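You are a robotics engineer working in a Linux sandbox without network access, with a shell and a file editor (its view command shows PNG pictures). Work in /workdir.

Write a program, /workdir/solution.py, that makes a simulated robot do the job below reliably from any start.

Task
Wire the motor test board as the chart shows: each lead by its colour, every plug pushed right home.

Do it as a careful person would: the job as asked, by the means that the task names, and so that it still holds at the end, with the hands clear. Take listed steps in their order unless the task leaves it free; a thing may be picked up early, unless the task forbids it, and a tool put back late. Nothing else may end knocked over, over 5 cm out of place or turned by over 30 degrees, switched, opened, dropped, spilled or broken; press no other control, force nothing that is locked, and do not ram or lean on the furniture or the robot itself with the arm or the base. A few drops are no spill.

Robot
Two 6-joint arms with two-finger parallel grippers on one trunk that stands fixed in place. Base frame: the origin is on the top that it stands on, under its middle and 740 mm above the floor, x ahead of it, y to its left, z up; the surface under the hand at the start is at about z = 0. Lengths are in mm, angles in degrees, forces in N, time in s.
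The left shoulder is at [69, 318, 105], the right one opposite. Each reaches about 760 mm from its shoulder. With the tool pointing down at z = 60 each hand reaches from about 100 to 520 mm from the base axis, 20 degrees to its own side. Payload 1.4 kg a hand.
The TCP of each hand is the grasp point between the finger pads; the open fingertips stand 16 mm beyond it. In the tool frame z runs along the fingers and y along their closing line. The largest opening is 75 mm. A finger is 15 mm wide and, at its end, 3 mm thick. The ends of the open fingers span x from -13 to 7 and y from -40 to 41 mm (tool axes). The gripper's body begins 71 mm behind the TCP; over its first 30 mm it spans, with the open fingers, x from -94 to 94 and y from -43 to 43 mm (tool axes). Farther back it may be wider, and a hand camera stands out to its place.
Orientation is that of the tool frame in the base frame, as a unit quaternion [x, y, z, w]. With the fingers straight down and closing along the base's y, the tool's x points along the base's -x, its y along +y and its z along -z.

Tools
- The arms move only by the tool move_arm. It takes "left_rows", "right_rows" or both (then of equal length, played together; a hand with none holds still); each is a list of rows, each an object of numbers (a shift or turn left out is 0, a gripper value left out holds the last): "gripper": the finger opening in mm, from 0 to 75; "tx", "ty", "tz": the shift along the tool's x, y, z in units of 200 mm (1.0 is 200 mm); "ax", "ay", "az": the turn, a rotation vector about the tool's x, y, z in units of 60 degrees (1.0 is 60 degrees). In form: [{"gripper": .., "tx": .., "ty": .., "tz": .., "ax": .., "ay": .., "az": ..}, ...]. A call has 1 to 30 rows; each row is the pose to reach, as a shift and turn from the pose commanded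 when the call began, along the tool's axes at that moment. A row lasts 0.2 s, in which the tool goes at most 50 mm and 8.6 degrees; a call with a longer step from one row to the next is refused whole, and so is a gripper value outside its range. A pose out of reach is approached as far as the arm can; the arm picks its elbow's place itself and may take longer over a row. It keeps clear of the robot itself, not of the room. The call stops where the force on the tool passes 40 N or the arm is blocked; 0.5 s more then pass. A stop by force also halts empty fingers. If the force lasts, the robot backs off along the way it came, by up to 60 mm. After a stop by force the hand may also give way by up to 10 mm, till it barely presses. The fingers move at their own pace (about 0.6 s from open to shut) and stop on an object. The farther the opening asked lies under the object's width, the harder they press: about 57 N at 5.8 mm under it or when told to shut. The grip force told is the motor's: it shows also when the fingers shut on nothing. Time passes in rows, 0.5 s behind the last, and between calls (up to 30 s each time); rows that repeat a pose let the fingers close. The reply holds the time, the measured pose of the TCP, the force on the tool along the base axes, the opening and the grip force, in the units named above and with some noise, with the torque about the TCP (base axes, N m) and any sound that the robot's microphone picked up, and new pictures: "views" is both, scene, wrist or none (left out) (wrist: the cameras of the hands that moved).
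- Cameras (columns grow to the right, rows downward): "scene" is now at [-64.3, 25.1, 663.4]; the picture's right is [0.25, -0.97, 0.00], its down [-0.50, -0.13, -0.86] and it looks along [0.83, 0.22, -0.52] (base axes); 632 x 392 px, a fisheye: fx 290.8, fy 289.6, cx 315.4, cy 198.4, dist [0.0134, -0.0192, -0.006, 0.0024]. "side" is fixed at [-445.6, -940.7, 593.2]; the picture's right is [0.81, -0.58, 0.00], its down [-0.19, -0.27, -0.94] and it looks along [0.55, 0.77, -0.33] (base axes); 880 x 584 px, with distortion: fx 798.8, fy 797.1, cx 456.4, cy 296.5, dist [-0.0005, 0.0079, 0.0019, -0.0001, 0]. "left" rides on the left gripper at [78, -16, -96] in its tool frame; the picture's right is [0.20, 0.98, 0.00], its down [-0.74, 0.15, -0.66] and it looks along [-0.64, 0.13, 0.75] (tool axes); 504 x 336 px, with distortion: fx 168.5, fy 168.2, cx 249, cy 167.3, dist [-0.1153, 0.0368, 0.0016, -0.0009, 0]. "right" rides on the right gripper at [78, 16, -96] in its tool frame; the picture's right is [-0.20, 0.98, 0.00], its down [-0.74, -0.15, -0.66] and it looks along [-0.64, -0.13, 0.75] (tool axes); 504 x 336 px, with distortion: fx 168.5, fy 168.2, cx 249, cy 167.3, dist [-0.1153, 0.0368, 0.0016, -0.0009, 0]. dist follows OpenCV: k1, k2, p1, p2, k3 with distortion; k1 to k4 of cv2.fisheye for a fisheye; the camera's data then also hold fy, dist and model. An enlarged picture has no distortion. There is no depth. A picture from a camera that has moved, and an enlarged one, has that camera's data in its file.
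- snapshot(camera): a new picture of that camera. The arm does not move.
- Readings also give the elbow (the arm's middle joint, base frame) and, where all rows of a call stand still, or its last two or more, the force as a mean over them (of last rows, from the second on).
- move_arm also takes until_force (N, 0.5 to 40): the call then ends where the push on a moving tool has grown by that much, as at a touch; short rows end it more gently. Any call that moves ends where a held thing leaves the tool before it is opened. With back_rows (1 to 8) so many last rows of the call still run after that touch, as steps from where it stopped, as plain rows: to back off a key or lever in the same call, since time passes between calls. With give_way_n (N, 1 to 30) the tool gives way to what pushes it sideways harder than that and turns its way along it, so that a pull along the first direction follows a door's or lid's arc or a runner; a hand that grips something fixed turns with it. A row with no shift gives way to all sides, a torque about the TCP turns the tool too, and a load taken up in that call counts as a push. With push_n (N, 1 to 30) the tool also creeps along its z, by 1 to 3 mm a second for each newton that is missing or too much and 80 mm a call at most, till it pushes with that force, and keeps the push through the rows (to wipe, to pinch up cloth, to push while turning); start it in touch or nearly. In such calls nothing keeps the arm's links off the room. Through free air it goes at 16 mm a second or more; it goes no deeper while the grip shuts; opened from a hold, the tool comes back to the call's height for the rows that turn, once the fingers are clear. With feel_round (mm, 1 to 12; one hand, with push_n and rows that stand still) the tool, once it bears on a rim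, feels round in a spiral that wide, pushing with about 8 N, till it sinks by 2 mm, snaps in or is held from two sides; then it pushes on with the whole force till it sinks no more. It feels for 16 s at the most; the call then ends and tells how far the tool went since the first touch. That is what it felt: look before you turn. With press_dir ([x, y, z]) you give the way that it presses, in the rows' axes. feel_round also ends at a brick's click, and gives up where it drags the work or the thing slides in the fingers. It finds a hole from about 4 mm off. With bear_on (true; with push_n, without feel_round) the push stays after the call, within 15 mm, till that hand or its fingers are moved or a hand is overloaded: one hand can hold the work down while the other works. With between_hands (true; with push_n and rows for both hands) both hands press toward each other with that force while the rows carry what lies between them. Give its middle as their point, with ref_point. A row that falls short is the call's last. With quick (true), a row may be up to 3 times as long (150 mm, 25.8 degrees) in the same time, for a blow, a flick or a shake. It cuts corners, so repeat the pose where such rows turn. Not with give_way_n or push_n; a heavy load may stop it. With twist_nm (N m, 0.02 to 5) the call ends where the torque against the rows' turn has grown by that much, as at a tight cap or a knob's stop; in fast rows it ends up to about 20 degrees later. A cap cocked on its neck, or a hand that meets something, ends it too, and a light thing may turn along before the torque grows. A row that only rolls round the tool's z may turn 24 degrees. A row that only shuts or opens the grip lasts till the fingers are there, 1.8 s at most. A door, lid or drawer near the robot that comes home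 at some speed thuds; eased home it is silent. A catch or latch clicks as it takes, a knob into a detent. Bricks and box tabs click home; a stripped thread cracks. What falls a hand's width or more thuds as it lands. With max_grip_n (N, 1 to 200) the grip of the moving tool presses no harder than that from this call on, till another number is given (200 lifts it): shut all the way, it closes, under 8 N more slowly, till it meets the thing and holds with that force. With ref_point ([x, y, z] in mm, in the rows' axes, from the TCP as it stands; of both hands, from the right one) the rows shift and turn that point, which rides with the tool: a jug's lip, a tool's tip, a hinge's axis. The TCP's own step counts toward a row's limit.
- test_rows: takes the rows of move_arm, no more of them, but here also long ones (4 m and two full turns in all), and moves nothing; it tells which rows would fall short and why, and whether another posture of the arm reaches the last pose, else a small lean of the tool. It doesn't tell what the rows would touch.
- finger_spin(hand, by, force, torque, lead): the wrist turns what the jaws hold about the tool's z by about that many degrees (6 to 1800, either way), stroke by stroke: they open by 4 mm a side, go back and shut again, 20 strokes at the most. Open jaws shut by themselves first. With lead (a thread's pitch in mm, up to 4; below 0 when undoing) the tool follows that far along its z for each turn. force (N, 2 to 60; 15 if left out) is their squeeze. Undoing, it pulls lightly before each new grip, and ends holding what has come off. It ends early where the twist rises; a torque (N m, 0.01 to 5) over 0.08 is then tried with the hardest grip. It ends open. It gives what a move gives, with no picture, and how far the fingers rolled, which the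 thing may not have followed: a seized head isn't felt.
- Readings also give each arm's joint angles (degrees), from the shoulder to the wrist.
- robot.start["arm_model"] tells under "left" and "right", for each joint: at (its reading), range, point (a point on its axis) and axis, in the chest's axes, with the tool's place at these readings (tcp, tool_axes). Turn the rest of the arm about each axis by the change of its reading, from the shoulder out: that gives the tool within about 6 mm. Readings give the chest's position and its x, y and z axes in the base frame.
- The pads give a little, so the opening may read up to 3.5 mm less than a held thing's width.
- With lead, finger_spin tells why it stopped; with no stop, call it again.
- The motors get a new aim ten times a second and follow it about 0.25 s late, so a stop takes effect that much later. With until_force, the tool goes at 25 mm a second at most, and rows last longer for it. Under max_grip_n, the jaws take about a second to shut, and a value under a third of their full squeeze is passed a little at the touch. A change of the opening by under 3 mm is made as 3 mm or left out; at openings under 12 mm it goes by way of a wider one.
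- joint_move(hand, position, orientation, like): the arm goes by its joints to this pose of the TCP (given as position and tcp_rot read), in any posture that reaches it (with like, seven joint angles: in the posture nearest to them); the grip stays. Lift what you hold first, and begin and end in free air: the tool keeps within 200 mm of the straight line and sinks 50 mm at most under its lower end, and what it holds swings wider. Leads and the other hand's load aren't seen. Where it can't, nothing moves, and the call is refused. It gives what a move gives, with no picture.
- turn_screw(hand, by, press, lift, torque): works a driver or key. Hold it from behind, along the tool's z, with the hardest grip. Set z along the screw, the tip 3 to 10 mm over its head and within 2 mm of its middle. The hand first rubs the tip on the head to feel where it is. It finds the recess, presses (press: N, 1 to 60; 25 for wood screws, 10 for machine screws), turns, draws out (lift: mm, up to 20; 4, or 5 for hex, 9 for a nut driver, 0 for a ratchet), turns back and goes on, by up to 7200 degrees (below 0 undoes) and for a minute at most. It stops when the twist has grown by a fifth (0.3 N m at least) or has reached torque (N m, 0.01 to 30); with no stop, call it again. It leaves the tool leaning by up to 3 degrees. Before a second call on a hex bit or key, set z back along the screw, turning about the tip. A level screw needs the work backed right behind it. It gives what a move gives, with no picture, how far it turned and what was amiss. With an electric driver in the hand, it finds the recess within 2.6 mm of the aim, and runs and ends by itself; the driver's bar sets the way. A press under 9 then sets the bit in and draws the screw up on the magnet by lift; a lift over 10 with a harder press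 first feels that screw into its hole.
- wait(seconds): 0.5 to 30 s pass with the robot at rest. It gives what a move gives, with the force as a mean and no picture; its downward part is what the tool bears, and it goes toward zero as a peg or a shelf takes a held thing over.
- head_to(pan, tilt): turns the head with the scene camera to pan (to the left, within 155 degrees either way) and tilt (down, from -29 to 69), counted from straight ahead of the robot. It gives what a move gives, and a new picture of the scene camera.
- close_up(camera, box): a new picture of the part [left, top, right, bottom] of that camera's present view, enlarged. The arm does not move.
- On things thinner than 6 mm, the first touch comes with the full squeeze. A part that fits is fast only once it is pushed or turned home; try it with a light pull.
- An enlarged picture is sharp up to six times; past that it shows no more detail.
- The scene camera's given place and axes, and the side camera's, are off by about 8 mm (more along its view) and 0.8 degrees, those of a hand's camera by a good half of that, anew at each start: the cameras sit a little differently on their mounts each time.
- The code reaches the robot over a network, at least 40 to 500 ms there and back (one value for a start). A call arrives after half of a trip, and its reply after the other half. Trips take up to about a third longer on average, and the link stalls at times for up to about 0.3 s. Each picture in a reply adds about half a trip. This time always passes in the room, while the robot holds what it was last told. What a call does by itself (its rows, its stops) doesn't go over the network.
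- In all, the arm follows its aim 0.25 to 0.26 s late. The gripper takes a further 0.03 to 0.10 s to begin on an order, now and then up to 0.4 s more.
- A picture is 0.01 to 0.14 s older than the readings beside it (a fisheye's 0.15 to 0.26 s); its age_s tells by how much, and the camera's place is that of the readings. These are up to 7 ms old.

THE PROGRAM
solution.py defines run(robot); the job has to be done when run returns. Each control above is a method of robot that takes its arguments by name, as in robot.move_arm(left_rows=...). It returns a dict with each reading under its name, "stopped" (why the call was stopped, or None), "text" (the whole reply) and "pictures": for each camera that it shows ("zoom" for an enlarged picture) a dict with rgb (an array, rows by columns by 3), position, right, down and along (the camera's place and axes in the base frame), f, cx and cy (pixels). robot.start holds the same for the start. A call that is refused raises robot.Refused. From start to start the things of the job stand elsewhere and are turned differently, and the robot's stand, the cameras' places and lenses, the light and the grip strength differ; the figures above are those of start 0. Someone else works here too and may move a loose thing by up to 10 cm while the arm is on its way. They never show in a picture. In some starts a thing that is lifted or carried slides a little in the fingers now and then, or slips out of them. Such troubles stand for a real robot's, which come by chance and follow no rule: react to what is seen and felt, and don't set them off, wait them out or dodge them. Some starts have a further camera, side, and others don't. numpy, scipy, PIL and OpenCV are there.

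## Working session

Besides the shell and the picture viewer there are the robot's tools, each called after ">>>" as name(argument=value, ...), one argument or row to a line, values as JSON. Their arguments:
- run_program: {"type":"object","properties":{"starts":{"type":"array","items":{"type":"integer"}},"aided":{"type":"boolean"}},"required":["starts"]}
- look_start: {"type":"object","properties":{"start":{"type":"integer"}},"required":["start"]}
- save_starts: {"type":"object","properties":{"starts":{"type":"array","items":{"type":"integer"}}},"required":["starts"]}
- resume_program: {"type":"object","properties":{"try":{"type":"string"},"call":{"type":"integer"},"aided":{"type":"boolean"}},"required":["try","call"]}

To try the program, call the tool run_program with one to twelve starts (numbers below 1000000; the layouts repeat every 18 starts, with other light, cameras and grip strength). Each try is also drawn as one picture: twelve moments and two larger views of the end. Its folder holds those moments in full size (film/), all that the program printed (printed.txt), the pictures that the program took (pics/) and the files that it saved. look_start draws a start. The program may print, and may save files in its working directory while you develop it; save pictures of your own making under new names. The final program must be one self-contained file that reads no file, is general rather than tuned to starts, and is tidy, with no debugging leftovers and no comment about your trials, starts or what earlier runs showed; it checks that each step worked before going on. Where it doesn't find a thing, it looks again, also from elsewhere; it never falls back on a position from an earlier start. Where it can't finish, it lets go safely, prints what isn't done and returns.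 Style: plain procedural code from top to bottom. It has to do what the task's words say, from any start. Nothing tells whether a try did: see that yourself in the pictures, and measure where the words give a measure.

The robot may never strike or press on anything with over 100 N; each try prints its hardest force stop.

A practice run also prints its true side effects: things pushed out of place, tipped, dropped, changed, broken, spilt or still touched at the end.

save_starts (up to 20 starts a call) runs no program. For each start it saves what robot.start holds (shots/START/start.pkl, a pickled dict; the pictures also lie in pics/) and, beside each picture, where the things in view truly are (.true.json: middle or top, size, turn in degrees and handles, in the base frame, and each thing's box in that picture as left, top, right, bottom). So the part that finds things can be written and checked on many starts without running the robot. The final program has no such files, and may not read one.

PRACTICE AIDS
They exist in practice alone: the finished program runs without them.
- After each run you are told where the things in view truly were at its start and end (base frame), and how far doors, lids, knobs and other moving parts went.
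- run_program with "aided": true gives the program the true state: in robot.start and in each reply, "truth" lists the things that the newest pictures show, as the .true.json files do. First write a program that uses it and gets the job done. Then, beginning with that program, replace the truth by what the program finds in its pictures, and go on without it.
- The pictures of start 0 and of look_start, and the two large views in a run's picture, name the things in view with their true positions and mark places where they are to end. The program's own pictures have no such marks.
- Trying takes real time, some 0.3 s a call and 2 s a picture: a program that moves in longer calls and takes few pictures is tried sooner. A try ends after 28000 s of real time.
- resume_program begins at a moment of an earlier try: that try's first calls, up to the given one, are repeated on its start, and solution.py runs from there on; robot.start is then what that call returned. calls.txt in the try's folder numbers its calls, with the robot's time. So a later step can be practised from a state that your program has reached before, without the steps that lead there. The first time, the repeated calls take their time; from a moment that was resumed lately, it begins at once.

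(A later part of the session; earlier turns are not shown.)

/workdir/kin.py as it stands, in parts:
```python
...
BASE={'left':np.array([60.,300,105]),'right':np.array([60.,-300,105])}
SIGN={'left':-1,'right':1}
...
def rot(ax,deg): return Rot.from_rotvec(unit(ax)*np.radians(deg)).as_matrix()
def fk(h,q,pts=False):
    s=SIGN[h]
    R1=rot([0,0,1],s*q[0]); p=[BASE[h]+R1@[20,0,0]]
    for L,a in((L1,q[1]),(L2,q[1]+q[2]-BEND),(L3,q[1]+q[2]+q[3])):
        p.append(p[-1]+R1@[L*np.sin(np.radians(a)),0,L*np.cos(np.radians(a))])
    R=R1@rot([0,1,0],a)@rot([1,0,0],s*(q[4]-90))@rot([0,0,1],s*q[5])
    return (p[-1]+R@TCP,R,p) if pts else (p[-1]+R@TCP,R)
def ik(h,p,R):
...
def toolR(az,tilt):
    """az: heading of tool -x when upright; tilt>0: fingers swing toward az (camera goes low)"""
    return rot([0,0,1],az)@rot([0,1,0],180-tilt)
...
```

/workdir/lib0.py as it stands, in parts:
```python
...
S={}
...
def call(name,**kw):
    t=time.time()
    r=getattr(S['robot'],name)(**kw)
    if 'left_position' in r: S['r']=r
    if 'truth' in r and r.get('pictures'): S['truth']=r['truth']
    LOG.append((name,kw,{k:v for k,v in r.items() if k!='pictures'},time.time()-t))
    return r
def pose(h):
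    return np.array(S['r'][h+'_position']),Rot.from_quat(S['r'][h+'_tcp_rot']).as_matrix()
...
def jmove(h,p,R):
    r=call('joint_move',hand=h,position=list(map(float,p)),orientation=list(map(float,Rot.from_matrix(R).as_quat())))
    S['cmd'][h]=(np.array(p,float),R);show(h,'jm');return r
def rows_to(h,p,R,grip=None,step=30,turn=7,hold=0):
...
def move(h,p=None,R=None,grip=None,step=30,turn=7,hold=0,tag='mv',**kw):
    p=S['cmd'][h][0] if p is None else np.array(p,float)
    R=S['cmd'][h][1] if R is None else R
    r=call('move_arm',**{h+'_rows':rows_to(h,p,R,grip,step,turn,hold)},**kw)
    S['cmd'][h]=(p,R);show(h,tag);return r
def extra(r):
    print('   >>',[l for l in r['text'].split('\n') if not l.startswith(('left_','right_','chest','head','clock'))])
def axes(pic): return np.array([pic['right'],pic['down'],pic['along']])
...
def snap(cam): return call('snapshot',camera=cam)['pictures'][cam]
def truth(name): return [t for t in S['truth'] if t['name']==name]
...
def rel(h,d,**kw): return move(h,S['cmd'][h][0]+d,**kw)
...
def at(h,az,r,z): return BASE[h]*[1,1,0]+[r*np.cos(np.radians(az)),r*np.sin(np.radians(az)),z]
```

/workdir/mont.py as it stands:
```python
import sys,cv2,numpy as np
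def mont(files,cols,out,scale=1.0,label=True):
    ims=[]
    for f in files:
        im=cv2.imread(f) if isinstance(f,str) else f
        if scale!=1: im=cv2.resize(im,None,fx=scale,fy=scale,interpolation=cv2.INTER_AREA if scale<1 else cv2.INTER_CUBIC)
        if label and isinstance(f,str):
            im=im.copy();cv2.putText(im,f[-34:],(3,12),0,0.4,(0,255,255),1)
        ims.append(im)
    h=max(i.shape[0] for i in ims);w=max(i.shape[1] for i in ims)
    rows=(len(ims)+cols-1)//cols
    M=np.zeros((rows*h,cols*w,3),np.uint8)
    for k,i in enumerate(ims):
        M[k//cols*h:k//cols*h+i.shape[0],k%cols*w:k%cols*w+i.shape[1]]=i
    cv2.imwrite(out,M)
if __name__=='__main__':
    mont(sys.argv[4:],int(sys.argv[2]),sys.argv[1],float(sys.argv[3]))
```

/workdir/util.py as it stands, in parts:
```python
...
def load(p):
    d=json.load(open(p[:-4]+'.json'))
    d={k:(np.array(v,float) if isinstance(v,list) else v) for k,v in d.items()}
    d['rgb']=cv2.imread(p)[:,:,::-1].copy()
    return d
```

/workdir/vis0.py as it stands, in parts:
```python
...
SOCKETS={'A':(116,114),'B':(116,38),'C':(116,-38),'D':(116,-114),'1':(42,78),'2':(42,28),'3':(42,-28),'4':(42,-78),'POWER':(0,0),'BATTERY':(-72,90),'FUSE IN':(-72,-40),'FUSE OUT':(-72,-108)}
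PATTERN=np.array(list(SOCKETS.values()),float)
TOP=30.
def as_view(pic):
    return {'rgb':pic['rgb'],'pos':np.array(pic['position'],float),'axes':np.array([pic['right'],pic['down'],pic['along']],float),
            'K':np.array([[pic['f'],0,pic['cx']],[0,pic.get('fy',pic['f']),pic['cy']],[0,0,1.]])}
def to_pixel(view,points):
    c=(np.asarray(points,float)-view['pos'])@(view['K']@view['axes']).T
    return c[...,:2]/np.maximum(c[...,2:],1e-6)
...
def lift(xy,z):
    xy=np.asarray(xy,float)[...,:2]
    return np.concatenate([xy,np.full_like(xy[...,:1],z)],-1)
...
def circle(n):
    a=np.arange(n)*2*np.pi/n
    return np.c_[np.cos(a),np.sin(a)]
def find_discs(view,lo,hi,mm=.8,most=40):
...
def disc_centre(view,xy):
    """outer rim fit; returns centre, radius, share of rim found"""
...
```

View /workdir/v/a.png

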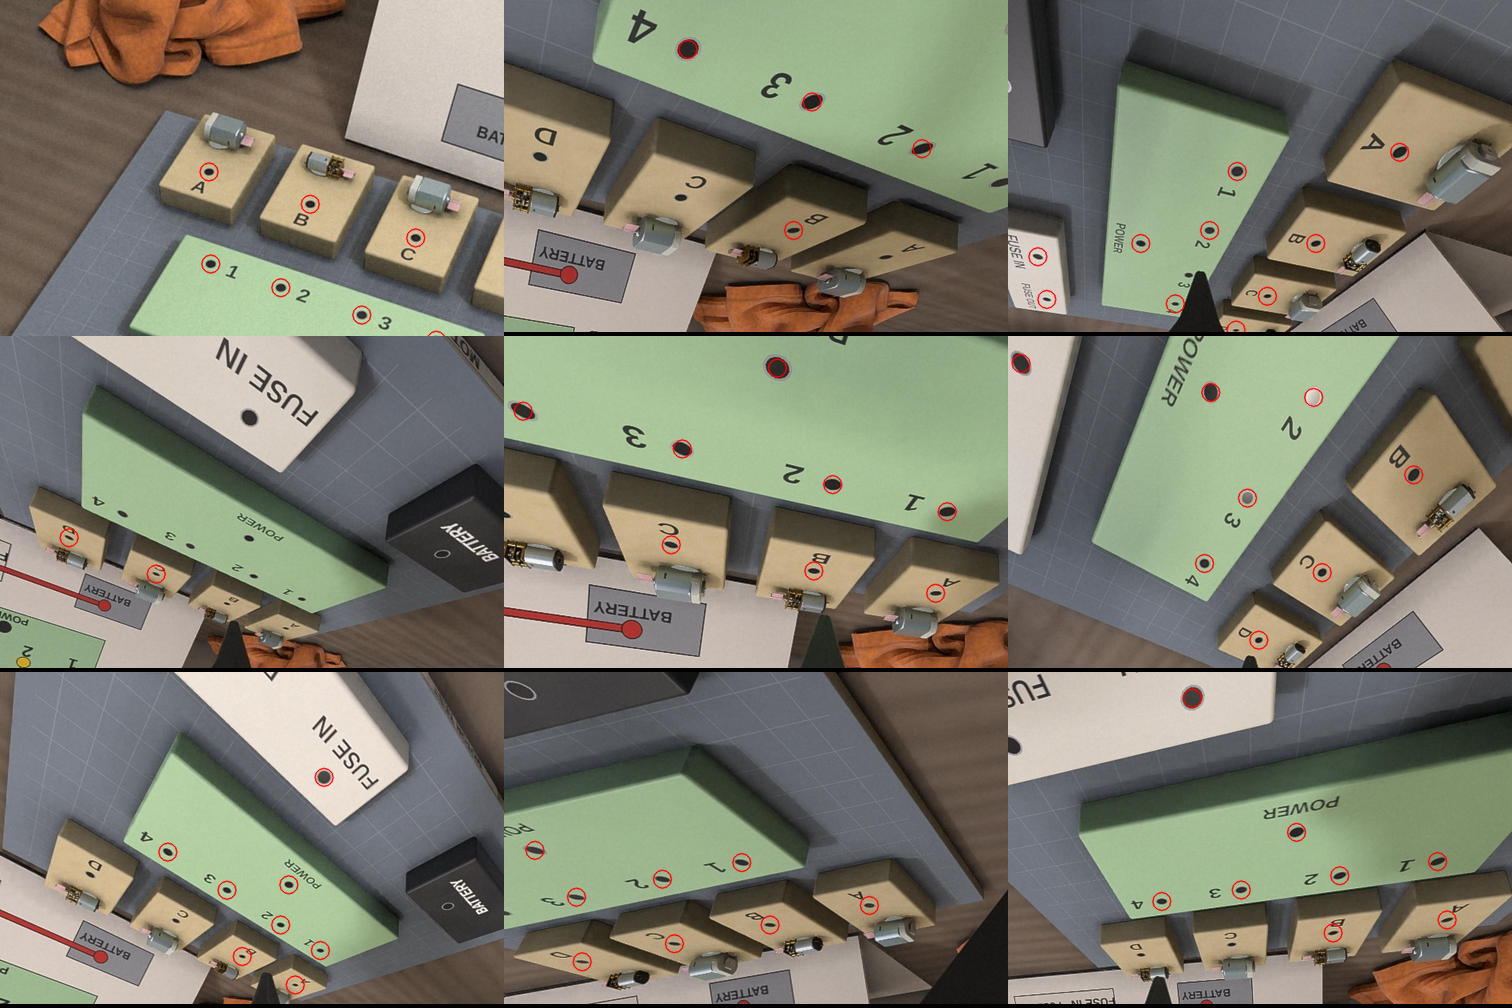

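```bash
cd /workdir && cat > cal.py <<'EOF'
exec(open('kin.py').read()+open('lib0.py').read()+open('vis0.py').read())
np.set_printoptions(precision=2)
def rv(w): return cv2.Rodrigues(np.radians(np.asarray(w,float)))[0]
def frames(h,q):
    s=SIGN[h];p,R,pts=fk(h,q,True);y=rot([0,0,1],s*q[0])[:,1]
    x5=(rot([0,0,1],s*q[0])@rot([0,1,0],q[1]+q[2]+q[3]))[:,0]
    ax=np.array([[0,0,s],y,y,y,s*x5,s*R[:,2]]);pt=np.array([BASE[h],pts[0],pts[1],pts[2],pts[3],pts[3]])
    masses=[(1.47,(pts[0]+pts[1])/2,1),(.98,(pts[1]+pts[2])/2,2),(.47,(pts[2]+pts[3])/2,3),(.4,pts[3]+R[:,2]*5,4),(.7,pts[3]+R[:,2]*80+R[:,0]*10,5)]
    tau=np.array([sum(ax[j]@np.cross((c-pt[j])/1000,[0,0,-9.81*m]) for m,c,k in masses if k>=j) for j in range(6)])
    return ax,pt,tau,p,R
def corrected(v,F,dq,m):
    ax,pt,tau,p,R=F;pos=v['pos']+R@m[:3];A=rv(R@m[3:6])@v['axes'].T
    for j in range(5,-1,-1):
        Q=rv(ax[j]*dq[j]);pos=pt[j]+Q@(pos-pt[j]);A=Q@A
    K=v['K'].copy();K[0,0]*=1+m[6]/100;K[1,1]*=1+m[6]/100
    return dict(v,pos=pos,axes=A.T,K=K)
def socks(b): return dict(zip(SOCKETS,lift(PATTERN,TOP)@rot([0,0,1],b[2]).T+[b[0],b[1],0]))
def prep(h,obs):
    O=[]
    for hh,r,qc,v,f in obs:
        if hh==h:
            q=np.delete(r[h+'_joint angles'],2);O.append([frames(h,q),q,qc,v,f])
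    return O
def model(x,o):
    F,q,qc,v,f=o
    dq=x[3:9]+x[16:22]*F[2]+x[22:28]*np.tanh(F[2]/.1)+x[28:34]*np.tanh((qc-q)/.1)+x[34:40]*(q-[0,30,90,30,90,0])/100
    return corrected(v,F,dq,x[9:16])
def fit(b,O,sig,x0=None):
    def res(x):
        P=socks(b+x[:3]);out=[x/sig]
        for o in O:
            if o[4]:
                w=model(x,o);out.append(((to_pixel(w,[P[n] for n in o[4]])-list(o[4].values()))/w['K'][0,0]*573).ravel())
        return np.concatenate(out)
    r=least_squares(res,np.zeros(40) if x0 is None else x0,loss='soft_l1',f_scale=3,x_scale=sig)
    return r.x,r.fun[40:]
def sigs(sag=0,gb=0,bl=0,sc=0,f=0): return np.r_[20,20,3,[3]*6,[4]*3,[.5]*3,f+1e-4,[sag+1e-4]*6,[gb+1e-4]*6,[bl+1e-4]*6,[sc+1e-4]*6]
EOF
cat > t.py <<'EOF'
exec(open('cal.py').read())
D=pickle.load(open('cal.pkl','rb'));E={}
for s in D:
    b,obs=D[s];out=[o for o in pickle.load(open(f'runs/016_start{s}/cal.pkl','rb'))[2]]
    for h in BASE:
        O=prep(h,obs);pics=[o[3] for o in out if o[0]==h]
        for it in range(2):
            x,r=fit(b,O,sigs(.3))
            P=socks(b+x[:3])
            for o,pic in zip(O,pics):
                w=dict(model(x,o),rgb=pic['rgb']);d=find_discs(w,b[:2]+[-130,-170],b[:2]+[170,170]);o[4]={}
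                for n,p in P.items():
                    e=np.linalg.norm(d-p[:2],axis=1)
                    if e.min()<6:
                        c,rad,sh=disc_centre(w,d[e.argmin()])
                        if sh>.8 and 2.9<rad<4.6: o[4][n]=to_pixel(w,lift(c,TOP))
        x,r=fit(b,O,sigs(.3));E[s,h]=(b,O)
        print(s,h,sum(len(o[4]) for o in O),'rms(0.1deg)',r.std().round(2),'b',x[:3],'dq',x[3:9],'m',x[9:15],'sag',x[16:22])
pickle.dump(E,open('cal2.pkl','wb'))
EOF
time python3 t.py
```

```text
1 left 184 rms(0.1deg) 1.41 b [-10.79  -5.92   0.92] dq [-0.07 -0.35  1.49 -1.3   2.13  3.83] m [ 3.03  3.38  2.24  0.01 -0.27  0.09] sag [ 0.    0.04 -0.26  0.51  0.28  0.01]
1 right 195 rms(0.1deg) 2.33 b [ -9.12 -13.47  -0.55] dq [ 0.03 -0.51  0.53 -2.48  0.41 -1.26] m [-6.92  2.72 -5.21  0.41 -0.41 -0.17] sag [-0.    0.07  0.09 -0.09 -0.18  0.17]
2 left 200 rms(0.1deg) 2.16 b [-13.92   9.43   0.2 ] dq [-0.24 -1.11  1.56  3.   -0.09 -0.48] m [ 4.58 -1.45  0.36 -0.68 -0.44 -0.15] sag [ 0.    0.1   0.02  0.51  0.95 -0.01]
2 right 202 rms(0.1deg) 1.57 b [-5.77  2.08 -0.66] dq [-0.33 -0.22  0.32  2.65 -0.39 -2.92] m [-4.53 -3.53 10.14  0.1  -0.72 -0.33] sag [ 0.    0.04 -0.02  0.68  1.66 -0.01]
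3 left 202 rms(0.1deg) 2.46 b [-1.06 -1.26  0.74] dq [ 0.48 -0.96 -2.1   2.47  3.8  -1.83] m [ 5.01 -0.19 -1.73  0.05 -0.31  0.01] sag [ 0.    0.09  0.44 -0.27  1.57  0.09]
3 right 207 rms(0.1deg) 1.79 b [  0.83 -12.14   0.59] dq [ 0.78 -0.57  1.06 -1.05  0.93 -1.44] m [-5.43 -2.17  6.08  0.47 -0.54  0.25] sag [-0.    0.07 -0.03  0.34  0.7   0.13]
4 left 207 rms(0.1deg) 2.25 b [-0.11  1.42 -0.31] dq [-0.18 -0.58  2.26  2.01 -1.53 -2.02] m [ 0.53  1.66  5.89 -0.09 -0.55  0.07] sag [ 0.    0.07 -0.26  0.59  0.65 -0.04]
4 right 212 rms(0.1deg) 1.46 b [ 4.76  7.39 -0.09] dq [ 0.1  -0.74  1.54 -0.54 -2.19  2.06] m [ 3.39 -0.07  3.76  0.44  0.24 -0.13] sag [ 0.    0.06 -0.12  0.56  1.46  0.04]
real	0m51.528s
user	1m14.691s
sys	0m5.688s
```

```bash
cd /workdir && cat > t.py <<'EOF'
exec(open('cal.py').read())
E=pickle.load(open('cal2.pkl','rb'))
for k in list(E)[:6]:
    b,O=E[k];print(k)
    for name,sg in (('off',sigs()),('sag+f',sigs(.5,f=2)),('+gb',sigs(.5,1,f=2)),('+bl',sigs(.5,0,1,f=2)),('+sc',sigs(.5,0,0,2,f=2)),('all',sigs(.5,1,1,2,2))):
        x,r=fit(b,O,sg);print('  ',name,r.std().round(2),end='')
    print('\n  b',x[:3],'dq',x[3:9],'m',x[9:16],'\n  sag',x[16:22],'gb',x[22:28],'\n  bl',x[28:34],'sc',x[34:])
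EOF
time OMP_NUM_THREADS=1 python3 t.py
```

```text
(1, 'left')
   off 1.55   sag+f 1.4   +gb 1.28   +bl 0.86   +sc 1.34   all 0.76
  b [-10.02  -6.3    0.87] dq [-0.12 -1.69  1.91 -1.69  2.11  3.56] m [ 2.68  3.04  1.62  0.05 -0.3  -0.13 -0.17] 
  sag [ 0.    0.23 -0.38  0.57 -0.37 -0.01] gb [ 0.   -0.19  0.21  0.05  0.13 -0.42] 
  bl [-0.13 -0.04 -0.03  0.   -0.07 -0.1 ] sc [ 0.04 -2.56  0.14  0.24  0.29  0.12]
(1, 'right')
   off 2.49   sag+f 2.32   +gb 2.27   +bl 1.09   +sc 2.18   all 0.97
  b [ -8.05 -13.17  -0.38] dq [ 0.03 -3.12  2.65 -2.59  0.38 -1.35] m [-6.14  2.89 -1.4   0.45 -0.61 -0.29  0.44] 
  sag [-0.    0.37 -0.45  1.18 -0.06 -0.01] gb [ 0.   -0.33  0.28  0.08  0.14 -0.28] 
  bl [-0.14 -0.03 -0.01 -0.02 -0.07 -0.  ] sc [-0.13 -2.85  1.11  0.93 -0.67 -0.01]
(2, 'left')
   off 2.49   sag+f 2.15   +gb 1.84   +bl 1.84   +sc 2.07   all 1.57
  b [-12.16   8.74   0.05] dq [-0.3  -2.41  2.34  2.86  0.09 -0.53] m [ 5.28 -0.83  1.23 -0.54 -0.57 -0.08  0.09] 
  sag [ 0.    0.27 -0.3   0.59  0.73  0.02] gb [0.   0.07 0.25 0.24 0.16 0.74] 
  bl [-0.1  -0.06 -0.06 -0.07 -0.01  0.01] sc [ 0.15 -2.74  0.25  0.53  0.42  0.19]
(2, 'right')
   off 1.92   sag+f 1.57   +gb 1.52   +bl 1.01   +sc 1.4   all 0.78
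  b [-5.84  1.98 -0.7 ] dq [-0.29  0.16  0.85  1.68 -0.4  -3.23] m [-5.13 -3.06  8.22  0.1  -0.74  0.03 -0.03] 
  sag [-0.    0.01 -0.06  1.   -0.57  0.01] gb [-0.    0.02  0.09  0.07  0.14  0.47] 
  bl [-0.11 -0.05 -0.02 -0.01 -0.09 -0.04] sc [-0.07  0.76  0.25  1.12 -0.88  0.21]
(3, 'left')
   off 2.77   sag+f 2.46   +gb 2.44   +bl 2.1   +sc 2.21   all 1.86
  b [ 1.12 -2.98  0.72] dq [ 0.54 -4.12  3.65  0.18  3.84 -1.88] m [ 3.73 -0.48 -4.15 -0.04 -0.45  0.06 -0.13] 
  sag [-0.    0.52 -0.63  1.2  -2.72  0.03] gb [ 0.   -0.42  0.38  0.39  0.29  1.5 ] 
  bl [-0.11 -0.07 -0.01  0.01 -0.07  0.01] sc [-0.34 -5.96  0.41  1.34 -1.44  0.2 ]
(3, 'right')
   off 1.93   sag+f 1.77   +gb 1.74   +bl 0.99   +sc 1.54   all 0.87
  b [  0.16 -12.02   0.53] dq [ 0.75 -0.69  2.67 -1.6   0.95 -1.01] m [-5.49 -2.4   5.36  0.57 -0.56 -0.05 -0.01] 
  sag [-0.    0.09 -0.33  0.81 -0.46  0.01] gb [-0.   -0.08  0.29  0.05  0.13  0.52] 
  bl [-0.16 -0.07 -0.04 -0.01 -0.07 -0.05] sc [ 0.32  0.2   0.37  0.51 -0.09  0.23]
real	0m34.945s
user	0m34.852s
sys	0m0.072s
```

```bash
cd /workdir; cat > t.py <<'EOF'
exec(open('cal.py').read())
from mont import mont
E=pickle.load(open('cal2.pkl','rb'));ims=[]
for (s,h) in E:
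    b,O=E[s,h];x,r=fit(b,O,sigs(.5,1,1))
    out=pickle.load(open(f'runs/016_start{s}/cal.pkl','rb'))[2]
    rays=[]
    for kind,ys in (('open',(-39,39)),('shut',(0,))):
        _,r,_,pic=[o for o in out if o[0]==h+kind][0]
        p=np.array(r[h+'_position']);R=Rot.from_quat(r[h+'_tcp_rot']).as_matrix()
        v=as_view(pic);v['pos']=R.T@(v['pos']-p)+x[9:12];v['axes']=(rv(x[12:15])@(v['axes']@R).T).T
        g=cv2.GaussianBlur(v['rgb'].max(2),(0,0),1)
        for y in ys:
            u0,v0=np.int32(to_pixel(v,[7,y,16]));w=int(v['K'][0,0]*.05)
            c=v['rgb'][max(0,v0-w):v0+w,max(0,u0-w):u0+w,::-1];c=cv2.resize(c,(200,200),interpolation=cv2.INTER_CUBIC);cv2.drawMarker(c,(100,100),(0,0,255),0,8);ims.append(c)
    print(s,h,v['pos'],x[9:15],[k for k in pic if k!='rgb'],pic['position'],pic['right'].tolist())
mont(ims,6,'v/a.png')
L=pickle.load(open('runs/016_start1/log.pkl','rb'))
zs=[l[1]['box'] for l in L if l[0]=='close_up'][4:12];out=pickle.load(open(f'runs/016_start1/cal.pkl','rb'))[2][3:11]
for z,o in zip(zs,out):
    p=o[3];print(z,p['rgb'].shape,round(p['f']),round(p['cx']),round(p['cy']))
EOF
OMP_NUM_THREADS=1 python3 t.py
```

```text
1 left [ 81.41 -12.5  -94.33] [ 2.97  3.02  1.9   0.05 -0.33 -0.13] ['position', 'right', 'down', 'along', 'f', 'cx', 'cy', 'age_s'] [231.5  69.2 147.6] [-0.2714, 0.9609, -0.0556]
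1 right [ 72.7   18.5  -98.54] [-6.56  2.69 -2.19  0.47 -0.66 -0.25] ['position', 'right', 'down', 'along', 'f', 'cx', 'cy', 'age_s'] [145.9 -26.7 130.1] [-0.7742, 0.633, 0.0021]
2 left [ 83.71 -16.06 -95.16] [ 4.96 -0.73  1.48 -0.52 -0.58 -0.06] ['position', 'right', 'down', 'along', 'f', 'cx', 'cy', 'age_s'] [237.8 -84.4 146.7] [-0.2684, 0.9622, -0.0452]
2 right [ 73.65  12.63 -87.28] [-5.26 -2.94  9.24  0.13 -0.57  0.06] ['position', 'right', 'down', 'along', 'f', 'cx', 'cy', 'age_s'] [201.1 -37.3 200.9] [-0.9516, 0.2637, -0.1581]
3 left [ 82.29 -15.4  -99.13] [ 3.78 -0.39 -2.89  0.03 -0.34  0.08] ['position', 'right', 'down', 'along', 'f', 'cx', 'cy', 'age_s'] [305.1 170.1 184.8] [0.9631, 0.2654, -0.0443]
3 right [ 73.07  12.92 -91.17] [-5.34 -2.41  5.92  0.54 -0.59 -0.02] ['position', 'right', 'down', 'along', 'f', 'cx', 'cy', 'age_s'] [166.9  29.2 149.1] [0.524, 0.8354, 0.1661]
4 left [ 78.24 -14.33 -89.83] [ 0.44  1.88  5.74 -0.13 -0.51  0.13] ['position', 'right', 'down', 'along', 'f', 'cx', 'cy', 'age_s'] [232.8 -46.7 145.5] [-0.2733, 0.9612, -0.0384]
4 right [ 81.82  16.03 -92.87] [3.05 0.13 4.46 0.41 0.21 0.06] ['position', 'right', 'down', 'along', 'f', 'cx', 'cy', 'age_s'] [139.6 131.4 150.5] [0.5203, 0.8351, 0.1786]
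[209, 24, 418, 136] (332, 504, 3) 369 94 373
[161, 37, 384, 171] (332, 504, 3) 346 197 311
[152, 13, 359, 173] (332, 504, 3) 316 238 321
[129, 56, 316, 160] (332, 504, 3) 419 325 327
[141, 7, 361, 154] (332, 504, 3) 340 247 358
[147, 19, 334, 163] (332, 504, 3) 350 271 341
[71, 101, 213, 218] (332, 504, 3) 435 551 189
[184, 32, 391, 154] (332, 504, 3) 373 156 347
```

View /workdir/v/a.png

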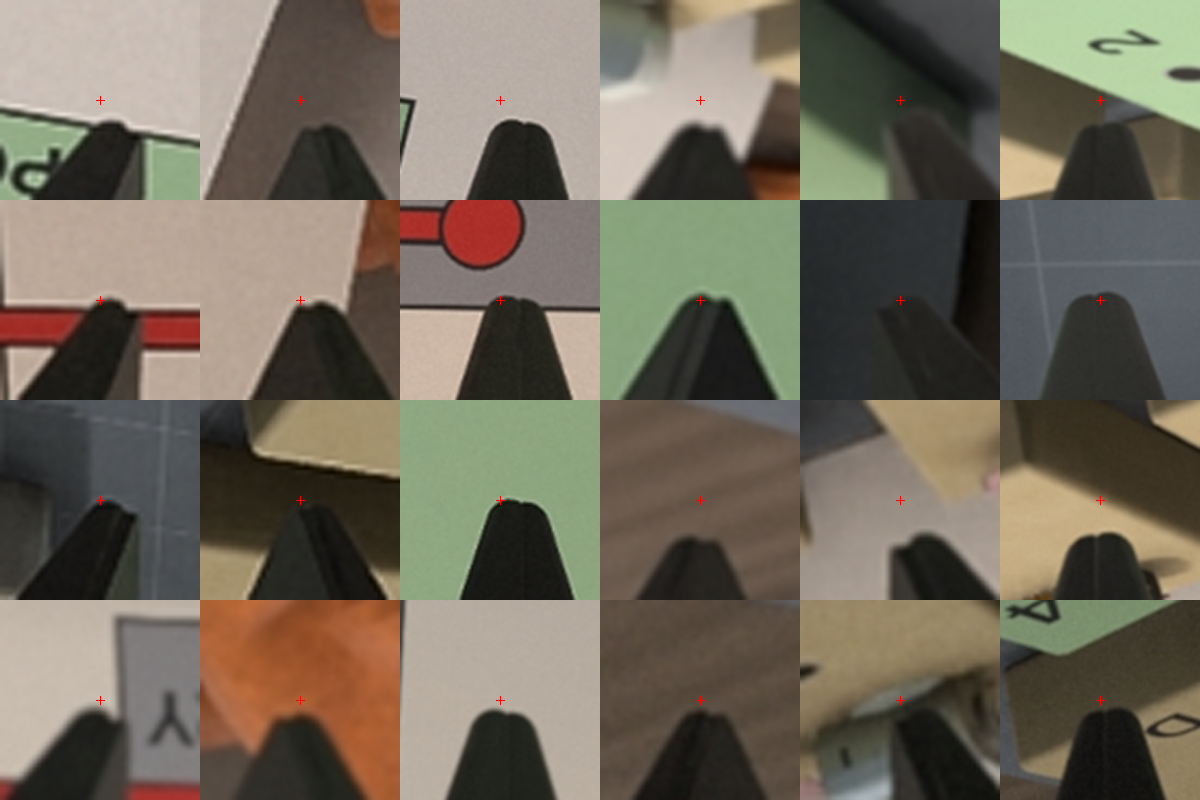

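```bash
cd /workdir; cat > e8.py <<'EOF'
def main(robot):
    global show
    show=lambda *a:None
    out=[]
    for r_,z in((250,100),(480,100)):
        q0={}
        for h in BASE:
            jmove(h,at(h,0,r_,z+(60 if r_>400 else 0)),toolR(20,18));q0[h]=ik(h,*S['cmd'][h])
        for a in list(np.arange(0,3,.25))+list(np.arange(3,-3,-.25))+list(np.arange(-3,3,.5))+[-3,3,0]:
            rows={}
            for h in BASE:
                p,R=fk(h,q0[h]+a*np.array([1,1,-1,1,1,1]));rows[h+'_rows']=rows_to(h,p,R);S['cmd'][h]=(p,R)
            r=call('move_arm',**rows)
            out.append([[ik(h,*S['cmd'][h])-q0[h],np.delete(r[h+'_joint angles'],2)-q0[h]] for h in BASE])
    pickle.dump(np.array(out),open('f.pkl','wb'))
EOF
cat kin.py lib0.py e8.py > solution.py
```

```text
(no output)
```

>>> run_program(
  starts=[6],
)

```text
start 6: the program crashed; ended at 50 s after 51 calls; force stops 0; side effects: none; picture: runs/017_start6/film.png
truly, at the start (base frame, mm): red lead middle [220.0, 514.0, 3.0]; red plug middle [183.0, 438.0, 6.0], turned -13.0 degrees; red plug middle [224.0, 430.0, 6.0], turned 168.0 degrees; black lead middle [384.0, 409.0, 3.0]; black plug middle [357.0, 329.0, 6.0], turned -5.0 degrees; black plug middle [399.0, 325.0, 6.0], turned 176.0 degrees; blue lead middle [464.0, 413.0, 3.0]; blue plug middle [458.0, 338.0, 6.0], turned -7.0 degrees; blue plug middle [500.0, 333.0, 6.0], turned 173.0 degrees; yellow lead middle [485.0, 550.0, 3.0]; yellow plug middle [451.0, 473.0, 6.0], turned 97.0 degrees; yellow plug middle [493.0, 466.0, 6.0], turned 172.0 degrees; green lead middle [435.0, -514.0, 3.0]; green plug middle [408.0, -434.0, 6.0], turned -175.0 degrees; green plug middle [450.0, -430.0, 6.0], turned 4.0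 degrees; white lead middle [602.0, -539.0, 3.0]
truly, at the end (base frame, mm): red lead middle [220.0, 514.0, 3.0]; red plug middle [183.0, 438.0, 6.0], turned -13.0 degrees; red plug middle [224.0, 430.0, 6.0], turned 168.0 degrees; black lead middle [384.0, 409.0, 3.0]; black plug middle [357.0, 329.0, 6.0], turned -5.0 degrees; black plug middle [399.0, 325.0, 6.0], turned 176.0 degrees; blue lead middle [464.0, 413.0, 3.0]; blue plug middle [458.0, 338.0, 6.0], turned -7.0 degrees; blue plug middle [500.0, 333.0, 6.0], turned 173.0 degrees; yellow lead middle [485.0, 550.0, 3.0]; yellow plug middle [451.0, 473.0, 6.0], turned 97.0 degrees; yellow plug middle [493.0, 466.0, 6.0], turned 172.0 degrees; green lead middle [435.0, -514.0, 3.0]; green plug middle [408.0, -434.0, 6.0], turned -175.0 degrees; green plug middle [450.0, -430.0, 6.0], turned 4.0 degrees; white lead middle [602.0, -539.0, 3.0]
Traceback (most recent call last):
  File "solution.py", line 102, in run
    try: main(robot)
         ~~~~^^^^^^^
  File "solution.py", line 126, in main
    r=call('move_arm',**rows)
  File "solution.py", line 49, in call
    r=getattr(S['robot'],name)(**kw)
Refused: give rows for one hand, or as many for the one as for the other
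```

```bash
cd /workdir && cat > t.py <<'EOF'
import pickle,numpy as np,cv2
from mont import mont
o=pickle.load(open('runs/017_start6/f.pkl','rb'));n=len(o)//2;ims=[]
for part in (o[:n],o[n:]):
  for h in (0,1):
    for j in range(6):
        im=np.full((240,260,3),255,np.uint8)
        for k in range(-3,4):
            cv2.line(im,(0,120+k*35),(260,120+k*35),(220,220,220) if k else (100,100,100));cv2.line(im,(130+k*35,0),(130+k*35,240),(220,220,220) if k else (100,100,100))
        P=np.int32(np.c_[130+35*part[:,h,0,j],120-35*part[:,h,1,j]])
        cv2.polylines(im,[P[:-3]],False,(200,0,0))
        for i,p in enumerate(P): cv2.circle(im,tuple(p),2,(0,0,255) if i>=n-3 else (200,0,0),-1)
        ims.append(im)
mont(ims,6,'v/a.png')
EOF
python3 t.py
```

```text
Traceback (most recent call last):
  File "/workdir/t.py", line 3, in <module>
    o=pickle.load(open('runs/017_start6/f.pkl','rb'));n=len(o)//2;ims=[]
                  ~~~~^^^^^^^^^^^^^^^^^^^^^^^^^^^^^^
FileNotFoundError: [Errno 2] No such file or directory: 'runs/017_start6/f.pkl'
```

View /workdir/v/a.png

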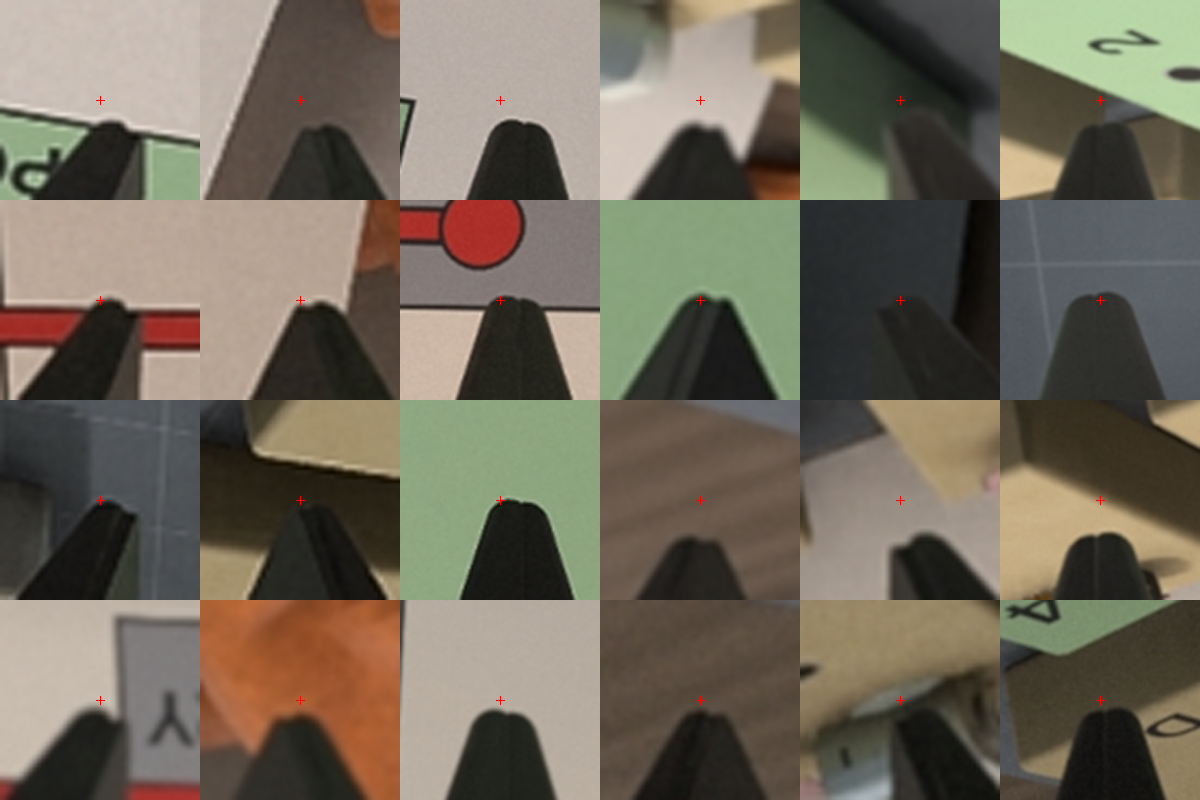

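```bash
cd /workdir && sed -i "s/            r=call('move_arm',\*\*rows)/            n=max(map(len,rows.values()));r=call('move_arm',**{k:(v+v[-1:]*n)[:n] for k,v in rows.items()})/" e8.py && cat kin.py lib0.py e8.py > solution.py; sed -i 's/017_/018_/' t.py
```

```text
(no output)
```

>>> run_program(
  starts=[6],
)

```text
start 6: the program crashed; ended at 53 s after 54 calls; force stops 0; side effects: none; picture: runs/018_start6/film.png
truly, at the start (base frame, mm): red lead middle [220.0, 514.0, 3.0]; red plug middle [183.0, 438.0, 6.0], turned -13.0 degrees; red plug middle [224.0, 430.0, 6.0], turned 168.0 degrees; black lead middle [384.0, 409.0, 3.0]; black plug middle [357.0, 329.0, 6.0], turned -5.0 degrees; black plug middle [399.0, 325.0, 6.0], turned 176.0 degrees; blue lead middle [464.0, 413.0, 3.0]; blue plug middle [458.0, 338.0, 6.0], turned -7.0 degrees; blue plug middle [500.0, 333.0, 6.0], turned 173.0 degrees; yellow lead middle [485.0, 550.0, 3.0]; yellow plug middle [451.0, 473.0, 6.0], turned 97.0 degrees; yellow plug middle [493.0, 466.0, 6.0], turned 172.0 degrees; green lead middle [435.0, -514.0, 3.0]; green plug middle [408.0, -434.0, 6.0], turned -175.0 degrees; green plug middle [450.0, -430.0, 6.0], turned 4.0 degrees; white lead middle [602.0, -539.0, 3.0]
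truly, at the end (base frame, mm): red lead middle [220.0, 514.0, 3.0]; red plug middle [183.0, 438.0, 6.0], turned -13.0 degrees; red plug middle [224.0, 430.0, 6.0], turned 168.0 degrees; black lead middle [384.0, 409.0, 3.0]; black plug middle [357.0, 329.0, 6.0], turned -5.0 degrees; black plug middle [399.0, 325.0, 6.0], turned 176.0 degrees; blue lead middle [464.0, 413.0, 3.0]; blue plug middle [458.0, 338.0, 6.0], turned -7.0 degrees; blue plug middle [500.0, 333.0, 6.0], turned 173.0 degrees; yellow lead middle [485.0, 550.0, 3.0]; yellow plug middle [451.0, 473.0, 6.0], turned 97.0 degrees; yellow plug middle [493.0, 466.0, 6.0], turned 172.0 degrees; green lead middle [435.0, -514.0, 3.0]; green plug middle [408.0, -434.0, 6.0], turned -175.0 degrees; green plug middle [450.0, -430.0, 6.0], turned 4.0 degrees; white lead middle [602.0, -539.0, 3.0]
Traceback (most recent call last):
  File "solution.py", line 102, in run
    try: main(robot)
         ~~~~^^^^^^^
  File "solution.py", line 121, in main
    jmove(h,at(h,0,r_,z+(60 if r_>400 else 0)),toolR(20,18));q0[h]=ik(h,*S['cmd'][h])
    ~~~~~^^^^^^^^^^^^^^^^^^^^^^^^^^^^^^^^^^^^^^^^^^^^^^^^^^^
  File "solution.py", line 64, in jmove
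    r=call('joint_move',hand=h,position=list(map(float,p)),orientation=list(map(float,Rot.from_matrix(R).as_quat())))
  File "solution.py", line 49, in call
    r=getattr(S['robot'],name)(**kw)
Refused: it found no way there; nothing moved
```

```bash
cd /workdir && rm v/a.png; python3 t.py
```

```text
Traceback (most recent call last):
  File "/workdir/t.py", line 3, in <module>
    o=pickle.load(open('runs/018_start6/f.pkl','rb'));n=len(o)//2;ims=[]
                  ~~~~^^^^^^^^^^^^^^^^^^^^^^^^^^^^^^
FileNotFoundError: [Errno 2] No such file or directory: 'runs/018_start6/f.pkl'
```

View /workdir/v/a.png

```text
The path /workdir/v/a.png does not exist. Please provide a valid path.
```

```bash
cd /workdir && cat > t.py <<'EOF'
exec(open('cal.py').read())
from mont import mont
L=pickle.load(open('runs/018_start6/log.pkl','rb'))
A=np.array(list(np.arange(0,3,.25))+list(np.arange(3,-3,-.25))+list(np.arange(-3,3,.5))+[-3,3,0]);ims=[]
def plot(x,y,line=True,sx=35):
    im=np.full((240,260,3),255,np.uint8)
    for k in range(-3,4):
        cv2.line(im,(0,120+k*35),(260,120+k*35),(220,220,220) if k else (100,100,100));cv2.line(im,(130+k*35,0),(130+k*35,240),(220,220,220) if k else (100,100,100))
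    P=np.int32(np.c_[130+sx*x,120-35*y])
    if line: cv2.polylines(im,[P[:-3]],False,(200,0,0))
    for i,p in enumerate(P): cv2.circle(im,tuple(p),2,(0,0,255) if i>=len(P)-3 else (200,0,0),-1)
    ims.append(im)
for h in BASE:
    q0=ik(h,at(h,0,250,100),toolR(20,18))
    Q=np.array([np.delete(l[2][h+'_joint angles'],2)-q0 for l in L if l[0]=='move_arm'])
    for j in range(6): plot(A*(-1 if j==2 else 1),Q[:,j])
E=pickle.load(open('cal2.pkl','rb'))
O=[o for k in E for o in E[k][1]]
for j in range(6): plot(np.array([o[0][2][j] if j not in(0,) else o[1][0]/100 for o in O]),np.array([o[1][j]-o[2][j] for o in O]),False,[100,10,15,60,100,1000][j])
mont(ims,6,'v/a.png')
EOF
python3 t.py
```

```text
(no output)
```

View /workdir/v/a.png

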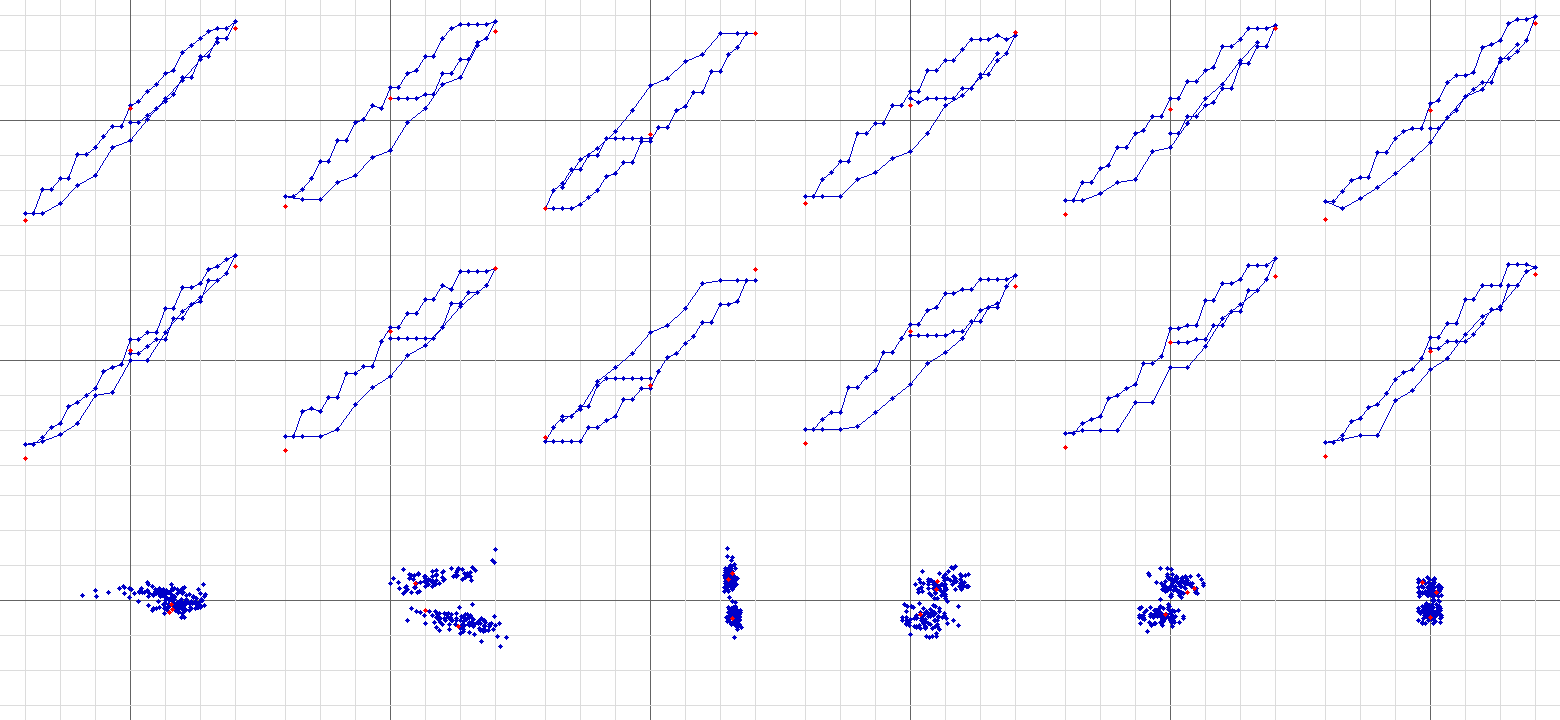

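```bash
cd /workdir; cat > e5.py <<'EOF'
def main(robot):
    global show
    sh=show;show=lambda *a:None
    h='right';R=toolR(64,18.5);p=np.array([241.9,86.5,84.2]);S['cmd'][h]=(p,R)
    def where():
        snap('scene');t=min(truth('green plug'),key=lambda t:np.linalg.norm(np.array(t['centre'])-pose(h)[0]));return np.array(t['centre']),t.get('tilt')
    for off in ([2,0],[0,-2],[-3,0],[0,3],[3,-3]):
        p,_=pose(h);jmove(h,[p[0],p[1],85],R)
        for k in range(4):
            c,t=where();rel(h,(np.array([248.3+off[0],96.3+off[1],55])-c)*.8)
        print('from',off,where())
        t0=S['r']['clock']
        r=move(h,hold=1,push_n=25,feel_round=5,press_dir=list(map(float,R.T@[0,0,-1])));extra(r);sh(h)
        print(round(S['r']['clock']-t0,1),where())
        p,Q=pose(h);S['cmd'][h]=(p,Q)
        r=rel(h,np.array([0,0,45]),step=10);extra(r);sh(h)
EOF
sed -i "s/('left_','right_','chest','head','clock')/('left','right','chest','head','clock')/" lib0.py
cat kin.py lib0.py e5.py > solution.py
```

```text
(no output)
```

>>> resume_program(
  try="013_start0",
  call=80,
  aided=true,
)

```text
start 0: the program ran to its end; ended at 157 s after 65 calls; force stops 0; side effects: patch green a is still touched; patch green is still touched; picture: runs/019_start0/film.png
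truly, at the start (base frame, mm): red lead middle [134.0, 759.0, 3.0]; red plug middle [107.0, 679.0, 6.0], turned -5.0 degrees; red plug middle [149.0, 676.0, 6.0], turned 176.0 degrees; black lead middle [316.0, 774.0, 3.0]; black plug middle [285.0, 695.0, 6.0], turned -7.0 degrees; black plug middle [327.0, 690.0, 6.0], turned 174.0 degrees; blue lead middle [493.0, 672.0, 3.0]; blue plug middle [467.0, 592.0, 6.0], turned -4.0 degrees; blue plug middle [509.0, 589.0, 6.0], turned 177.0 degrees; yellow lead middle [424.0, 684.0, 3.0]; yellow plug middle [394.0, 605.0, 6.0], turned -8.0 degrees; yellow plug middle [435.0, 600.0, 6.0], turned 174.0 degrees; green lead middle [449.0, -236.0, 3.0]; green plug middle [414.0, -159.0, 6.0], turned -170.0 degrees; green plug middle [455.0, -152.0, 6.0], turned 10.0 degrees; white lead middle [531.0, -347.0, 3.0]
truly, at the end (base frame, mm): red lead middle [134.0, 759.0, 3.0]; red plug middle [107.0, 679.0, 6.0], turned -5.0 degrees; red plug middle [149.0, 676.0, 6.0], turned 176.0 degrees; black lead middle [316.0, 774.0, 3.0]; black plug middle [285.0, 695.0, 6.0], turned -7.0 degrees; black plug middle [327.0, 690.0, 6.0], turned 174.0 degrees; blue lead middle [493.0, 672.0, 3.0]; blue plug middle [467.0, 592.0, 6.0], turned -4.0 degrees; blue plug middle [509.0, 589.0, 6.0], turned 177.0 degrees; yellow lead middle [424.0, 684.0, 3.0]; yellow plug middle [394.0, 605.0, 6.0], turned -8.0 degrees; yellow plug middle [435.0, 600.0, 6.0], turned 174.0 degrees; green lead middle [313.0, 67.0, 55.0]; green plug middle [249.0, 90.0, 76.0], turned 45.0 degrees; green plug middle [420.0, 12.0, 7.0], turned 65.0 degrees; white lead middle [531.0, -347.0, 3.0]
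tool went since the first touch: [-1.8, 0.2, -10.0]', 'heard: snap', 'stopped in row 2 (right hand): it sank and bears again, or is held from two sides; the commanded pose is now the measured one']
 11 t71.3 rt15.6 right [242.2  81.9  60.3] off [ -4.1   0.2 -11.9] [ 2.8 -1.6 -0.2] F [-0.3, -0.1, -1.7] op 9.4 56.6 stopped in row 2 (right hand): it sank and bears again, or is held from two sides; the commanded pose is now the measured one
9.7 (array([248.,  96.,  44.]), 2)
   >> ['heard: pop']
 13 t73.1 rt2.8 right [242.6  81.5  94.7] off [  0.4  -0.4 -10.6] [-0.9  0.5  0.2] F [0.6, -0.9, -3.2] op 9.4 56.5 None
from [0, -2] (array([248.,  95.,  54.]), 5)
   >> ['the right tool went since the first touch: [-0.4, -0.9, -7.2]', 'heard: snap', 'stopped in row 2 (right hand): it sank and bears again, or is held from two sides; the commanded pose is now the measured one']
 24 t82.4 rt7.3 right [242.9  81.5  60.5] off [-0.7  1.4 -4.5] [ 2.2 -1.3 -0.3] F [-1.1, -0.2, -1.4] op 9.4 56.8 stopped in row 2 (right hand): it sank and bears again, or is held from two sides; the commanded pose is now the measured one
4.6 (array([248.,  96.,  44.]), 1)
   >> ['heard: pop']
 26 t84.1 rt2.6 right [243.4  80.6  94.5] off [  0.5  -0.9 -11. ] [-0.8  0.4  0.1] F [-1.5, -2.4, -3.9] op 9.4 57.0 None
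from [-3, 0] (array([245.,  97.,  53.]), 3)
   >> ['the right tool went since the first touch: [1.1, -0.4, -1.8]']
 37 t106.5 rt29.9 right [242.1  80.5  67. ] off [ 4.9 -2.7 -0.4] [ 6.7 -1.5  0.5] F [-0.3, 1.4, 10.8] op 9.4 57.2 None
17.6 (array([246.,  96.,  53.]), 3)
   >> []
 39 t108.2 rt3.0 right [237.   63.1  81.4] off [ -5.1 -17.4 -30.6] [-6.   2.  -0.3] F [-4.0, -6.7, -3.5] op 9.4 57.3 None
from [0, 3] (array([250., 102.,  56.]), 9)
   >> ['the right tool went since the first touch: [1.9, -2.0, -2.7]']
 50 t130.7 rt31.2 right [247.7  84.7  65.2] off [ 4.1 -3.4 -5.4] [2.  0.8 0.4] F [-3.8, -2.4, 13.3] op 9.4 57.1 None
17.7 (array([250.,  99.,  50.]), 10)
   >> []
 52 t132.5 rt3.0 right [254.5  88.8  78.1] off [  6.8   4.1 -32.1] [-1.  -0.2 -0.2] F [-4.6, -7.4, -4.3] op 9.4 56.9 None
from [3, -3] (array([251.,  94.,  54.]), 12)
   >> ['the right tool went since the first touch: [-0.1, -0.9, -0.6]']
 63 t155.4 rt28.5 right [244.9  79.5  68.1] off [ -1.   -1.5 -10.5] [ 2.4 -0.1  0.2] F [-0.8, -4.8, 10.6] op 9.4 57.6 None
18.2 (array([251.,  92.,  53.]), 9)
   >> []
 65 t157.2 rt2.7 right [244.3  76.8  92.5] off [ -0.6  -2.7 -20.6] [-1.3  0.1  0.1] F [-3.3, -7.6, -2.5] op 9.4 57.2 None
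```

```bash
cd /workdir && head -12 runs/019_start0/printed.txt
```

```text
from [2, 0] (array([251.,  97.,  56.]), 2)
   >> ['the right tool went since the first touch: [-1.8, 0.2, -10.0]', 'heard: snap', 'stopped in row 2 (right hand): it sank and bears again, or is held from two sides; the commanded pose is now the measured one']
 11 t71.3 rt15.6 right [242.2  81.9  60.3] off [ -4.1   0.2 -11.9] [ 2.8 -1.6 -0.2] F [-0.3, -0.1, -1.7] op 9.4 56.6 stopped in row 2 (right hand): it sank and bears again, or is held from two sides; the commanded pose is now the measured one
9.7 (array([248.,  96.,  44.]), 2)
   >> ['heard: pop']
 13 t73.1 rt2.8 right [242.6  81.5  94.7] off [  0.4  -0.4 -10.6] [-0.9  0.5  0.2] F [0.6, -0.9, -3.2] op 9.4 56.5 None
from [0, -2] (array([248.,  95.,  54.]), 5)
   >> ['the right tool went since the first touch: [-0.4, -0.9, -7.2]', 'heard: snap', 'stopped in row 2 (right hand): it sank and bears again, or is held from two sides; the commanded pose is now the measured one']
 24 t82.4 rt7.3 right [242.9  81.5  60.5] off [-0.7  1.4 -4.5] [ 2.2 -1.3 -0.3] F [-1.1, -0.2, -1.4] op 9.4 56.8 stopped in row 2 (right hand): it sank and bears again, or is held from two sides; the commanded pose is now the measured one
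4.6 (array([248.,  96.,  44.]), 1)
   >> ['heard: pop']
 26 t84.1 rt2.6 right [243.4  80.6  94.5] off [  0.5  -0.9 -11. ] [-0.8  0.4  0.1] F [-1.5, -2.4, -3.9] op 9.4 57.0 None
```

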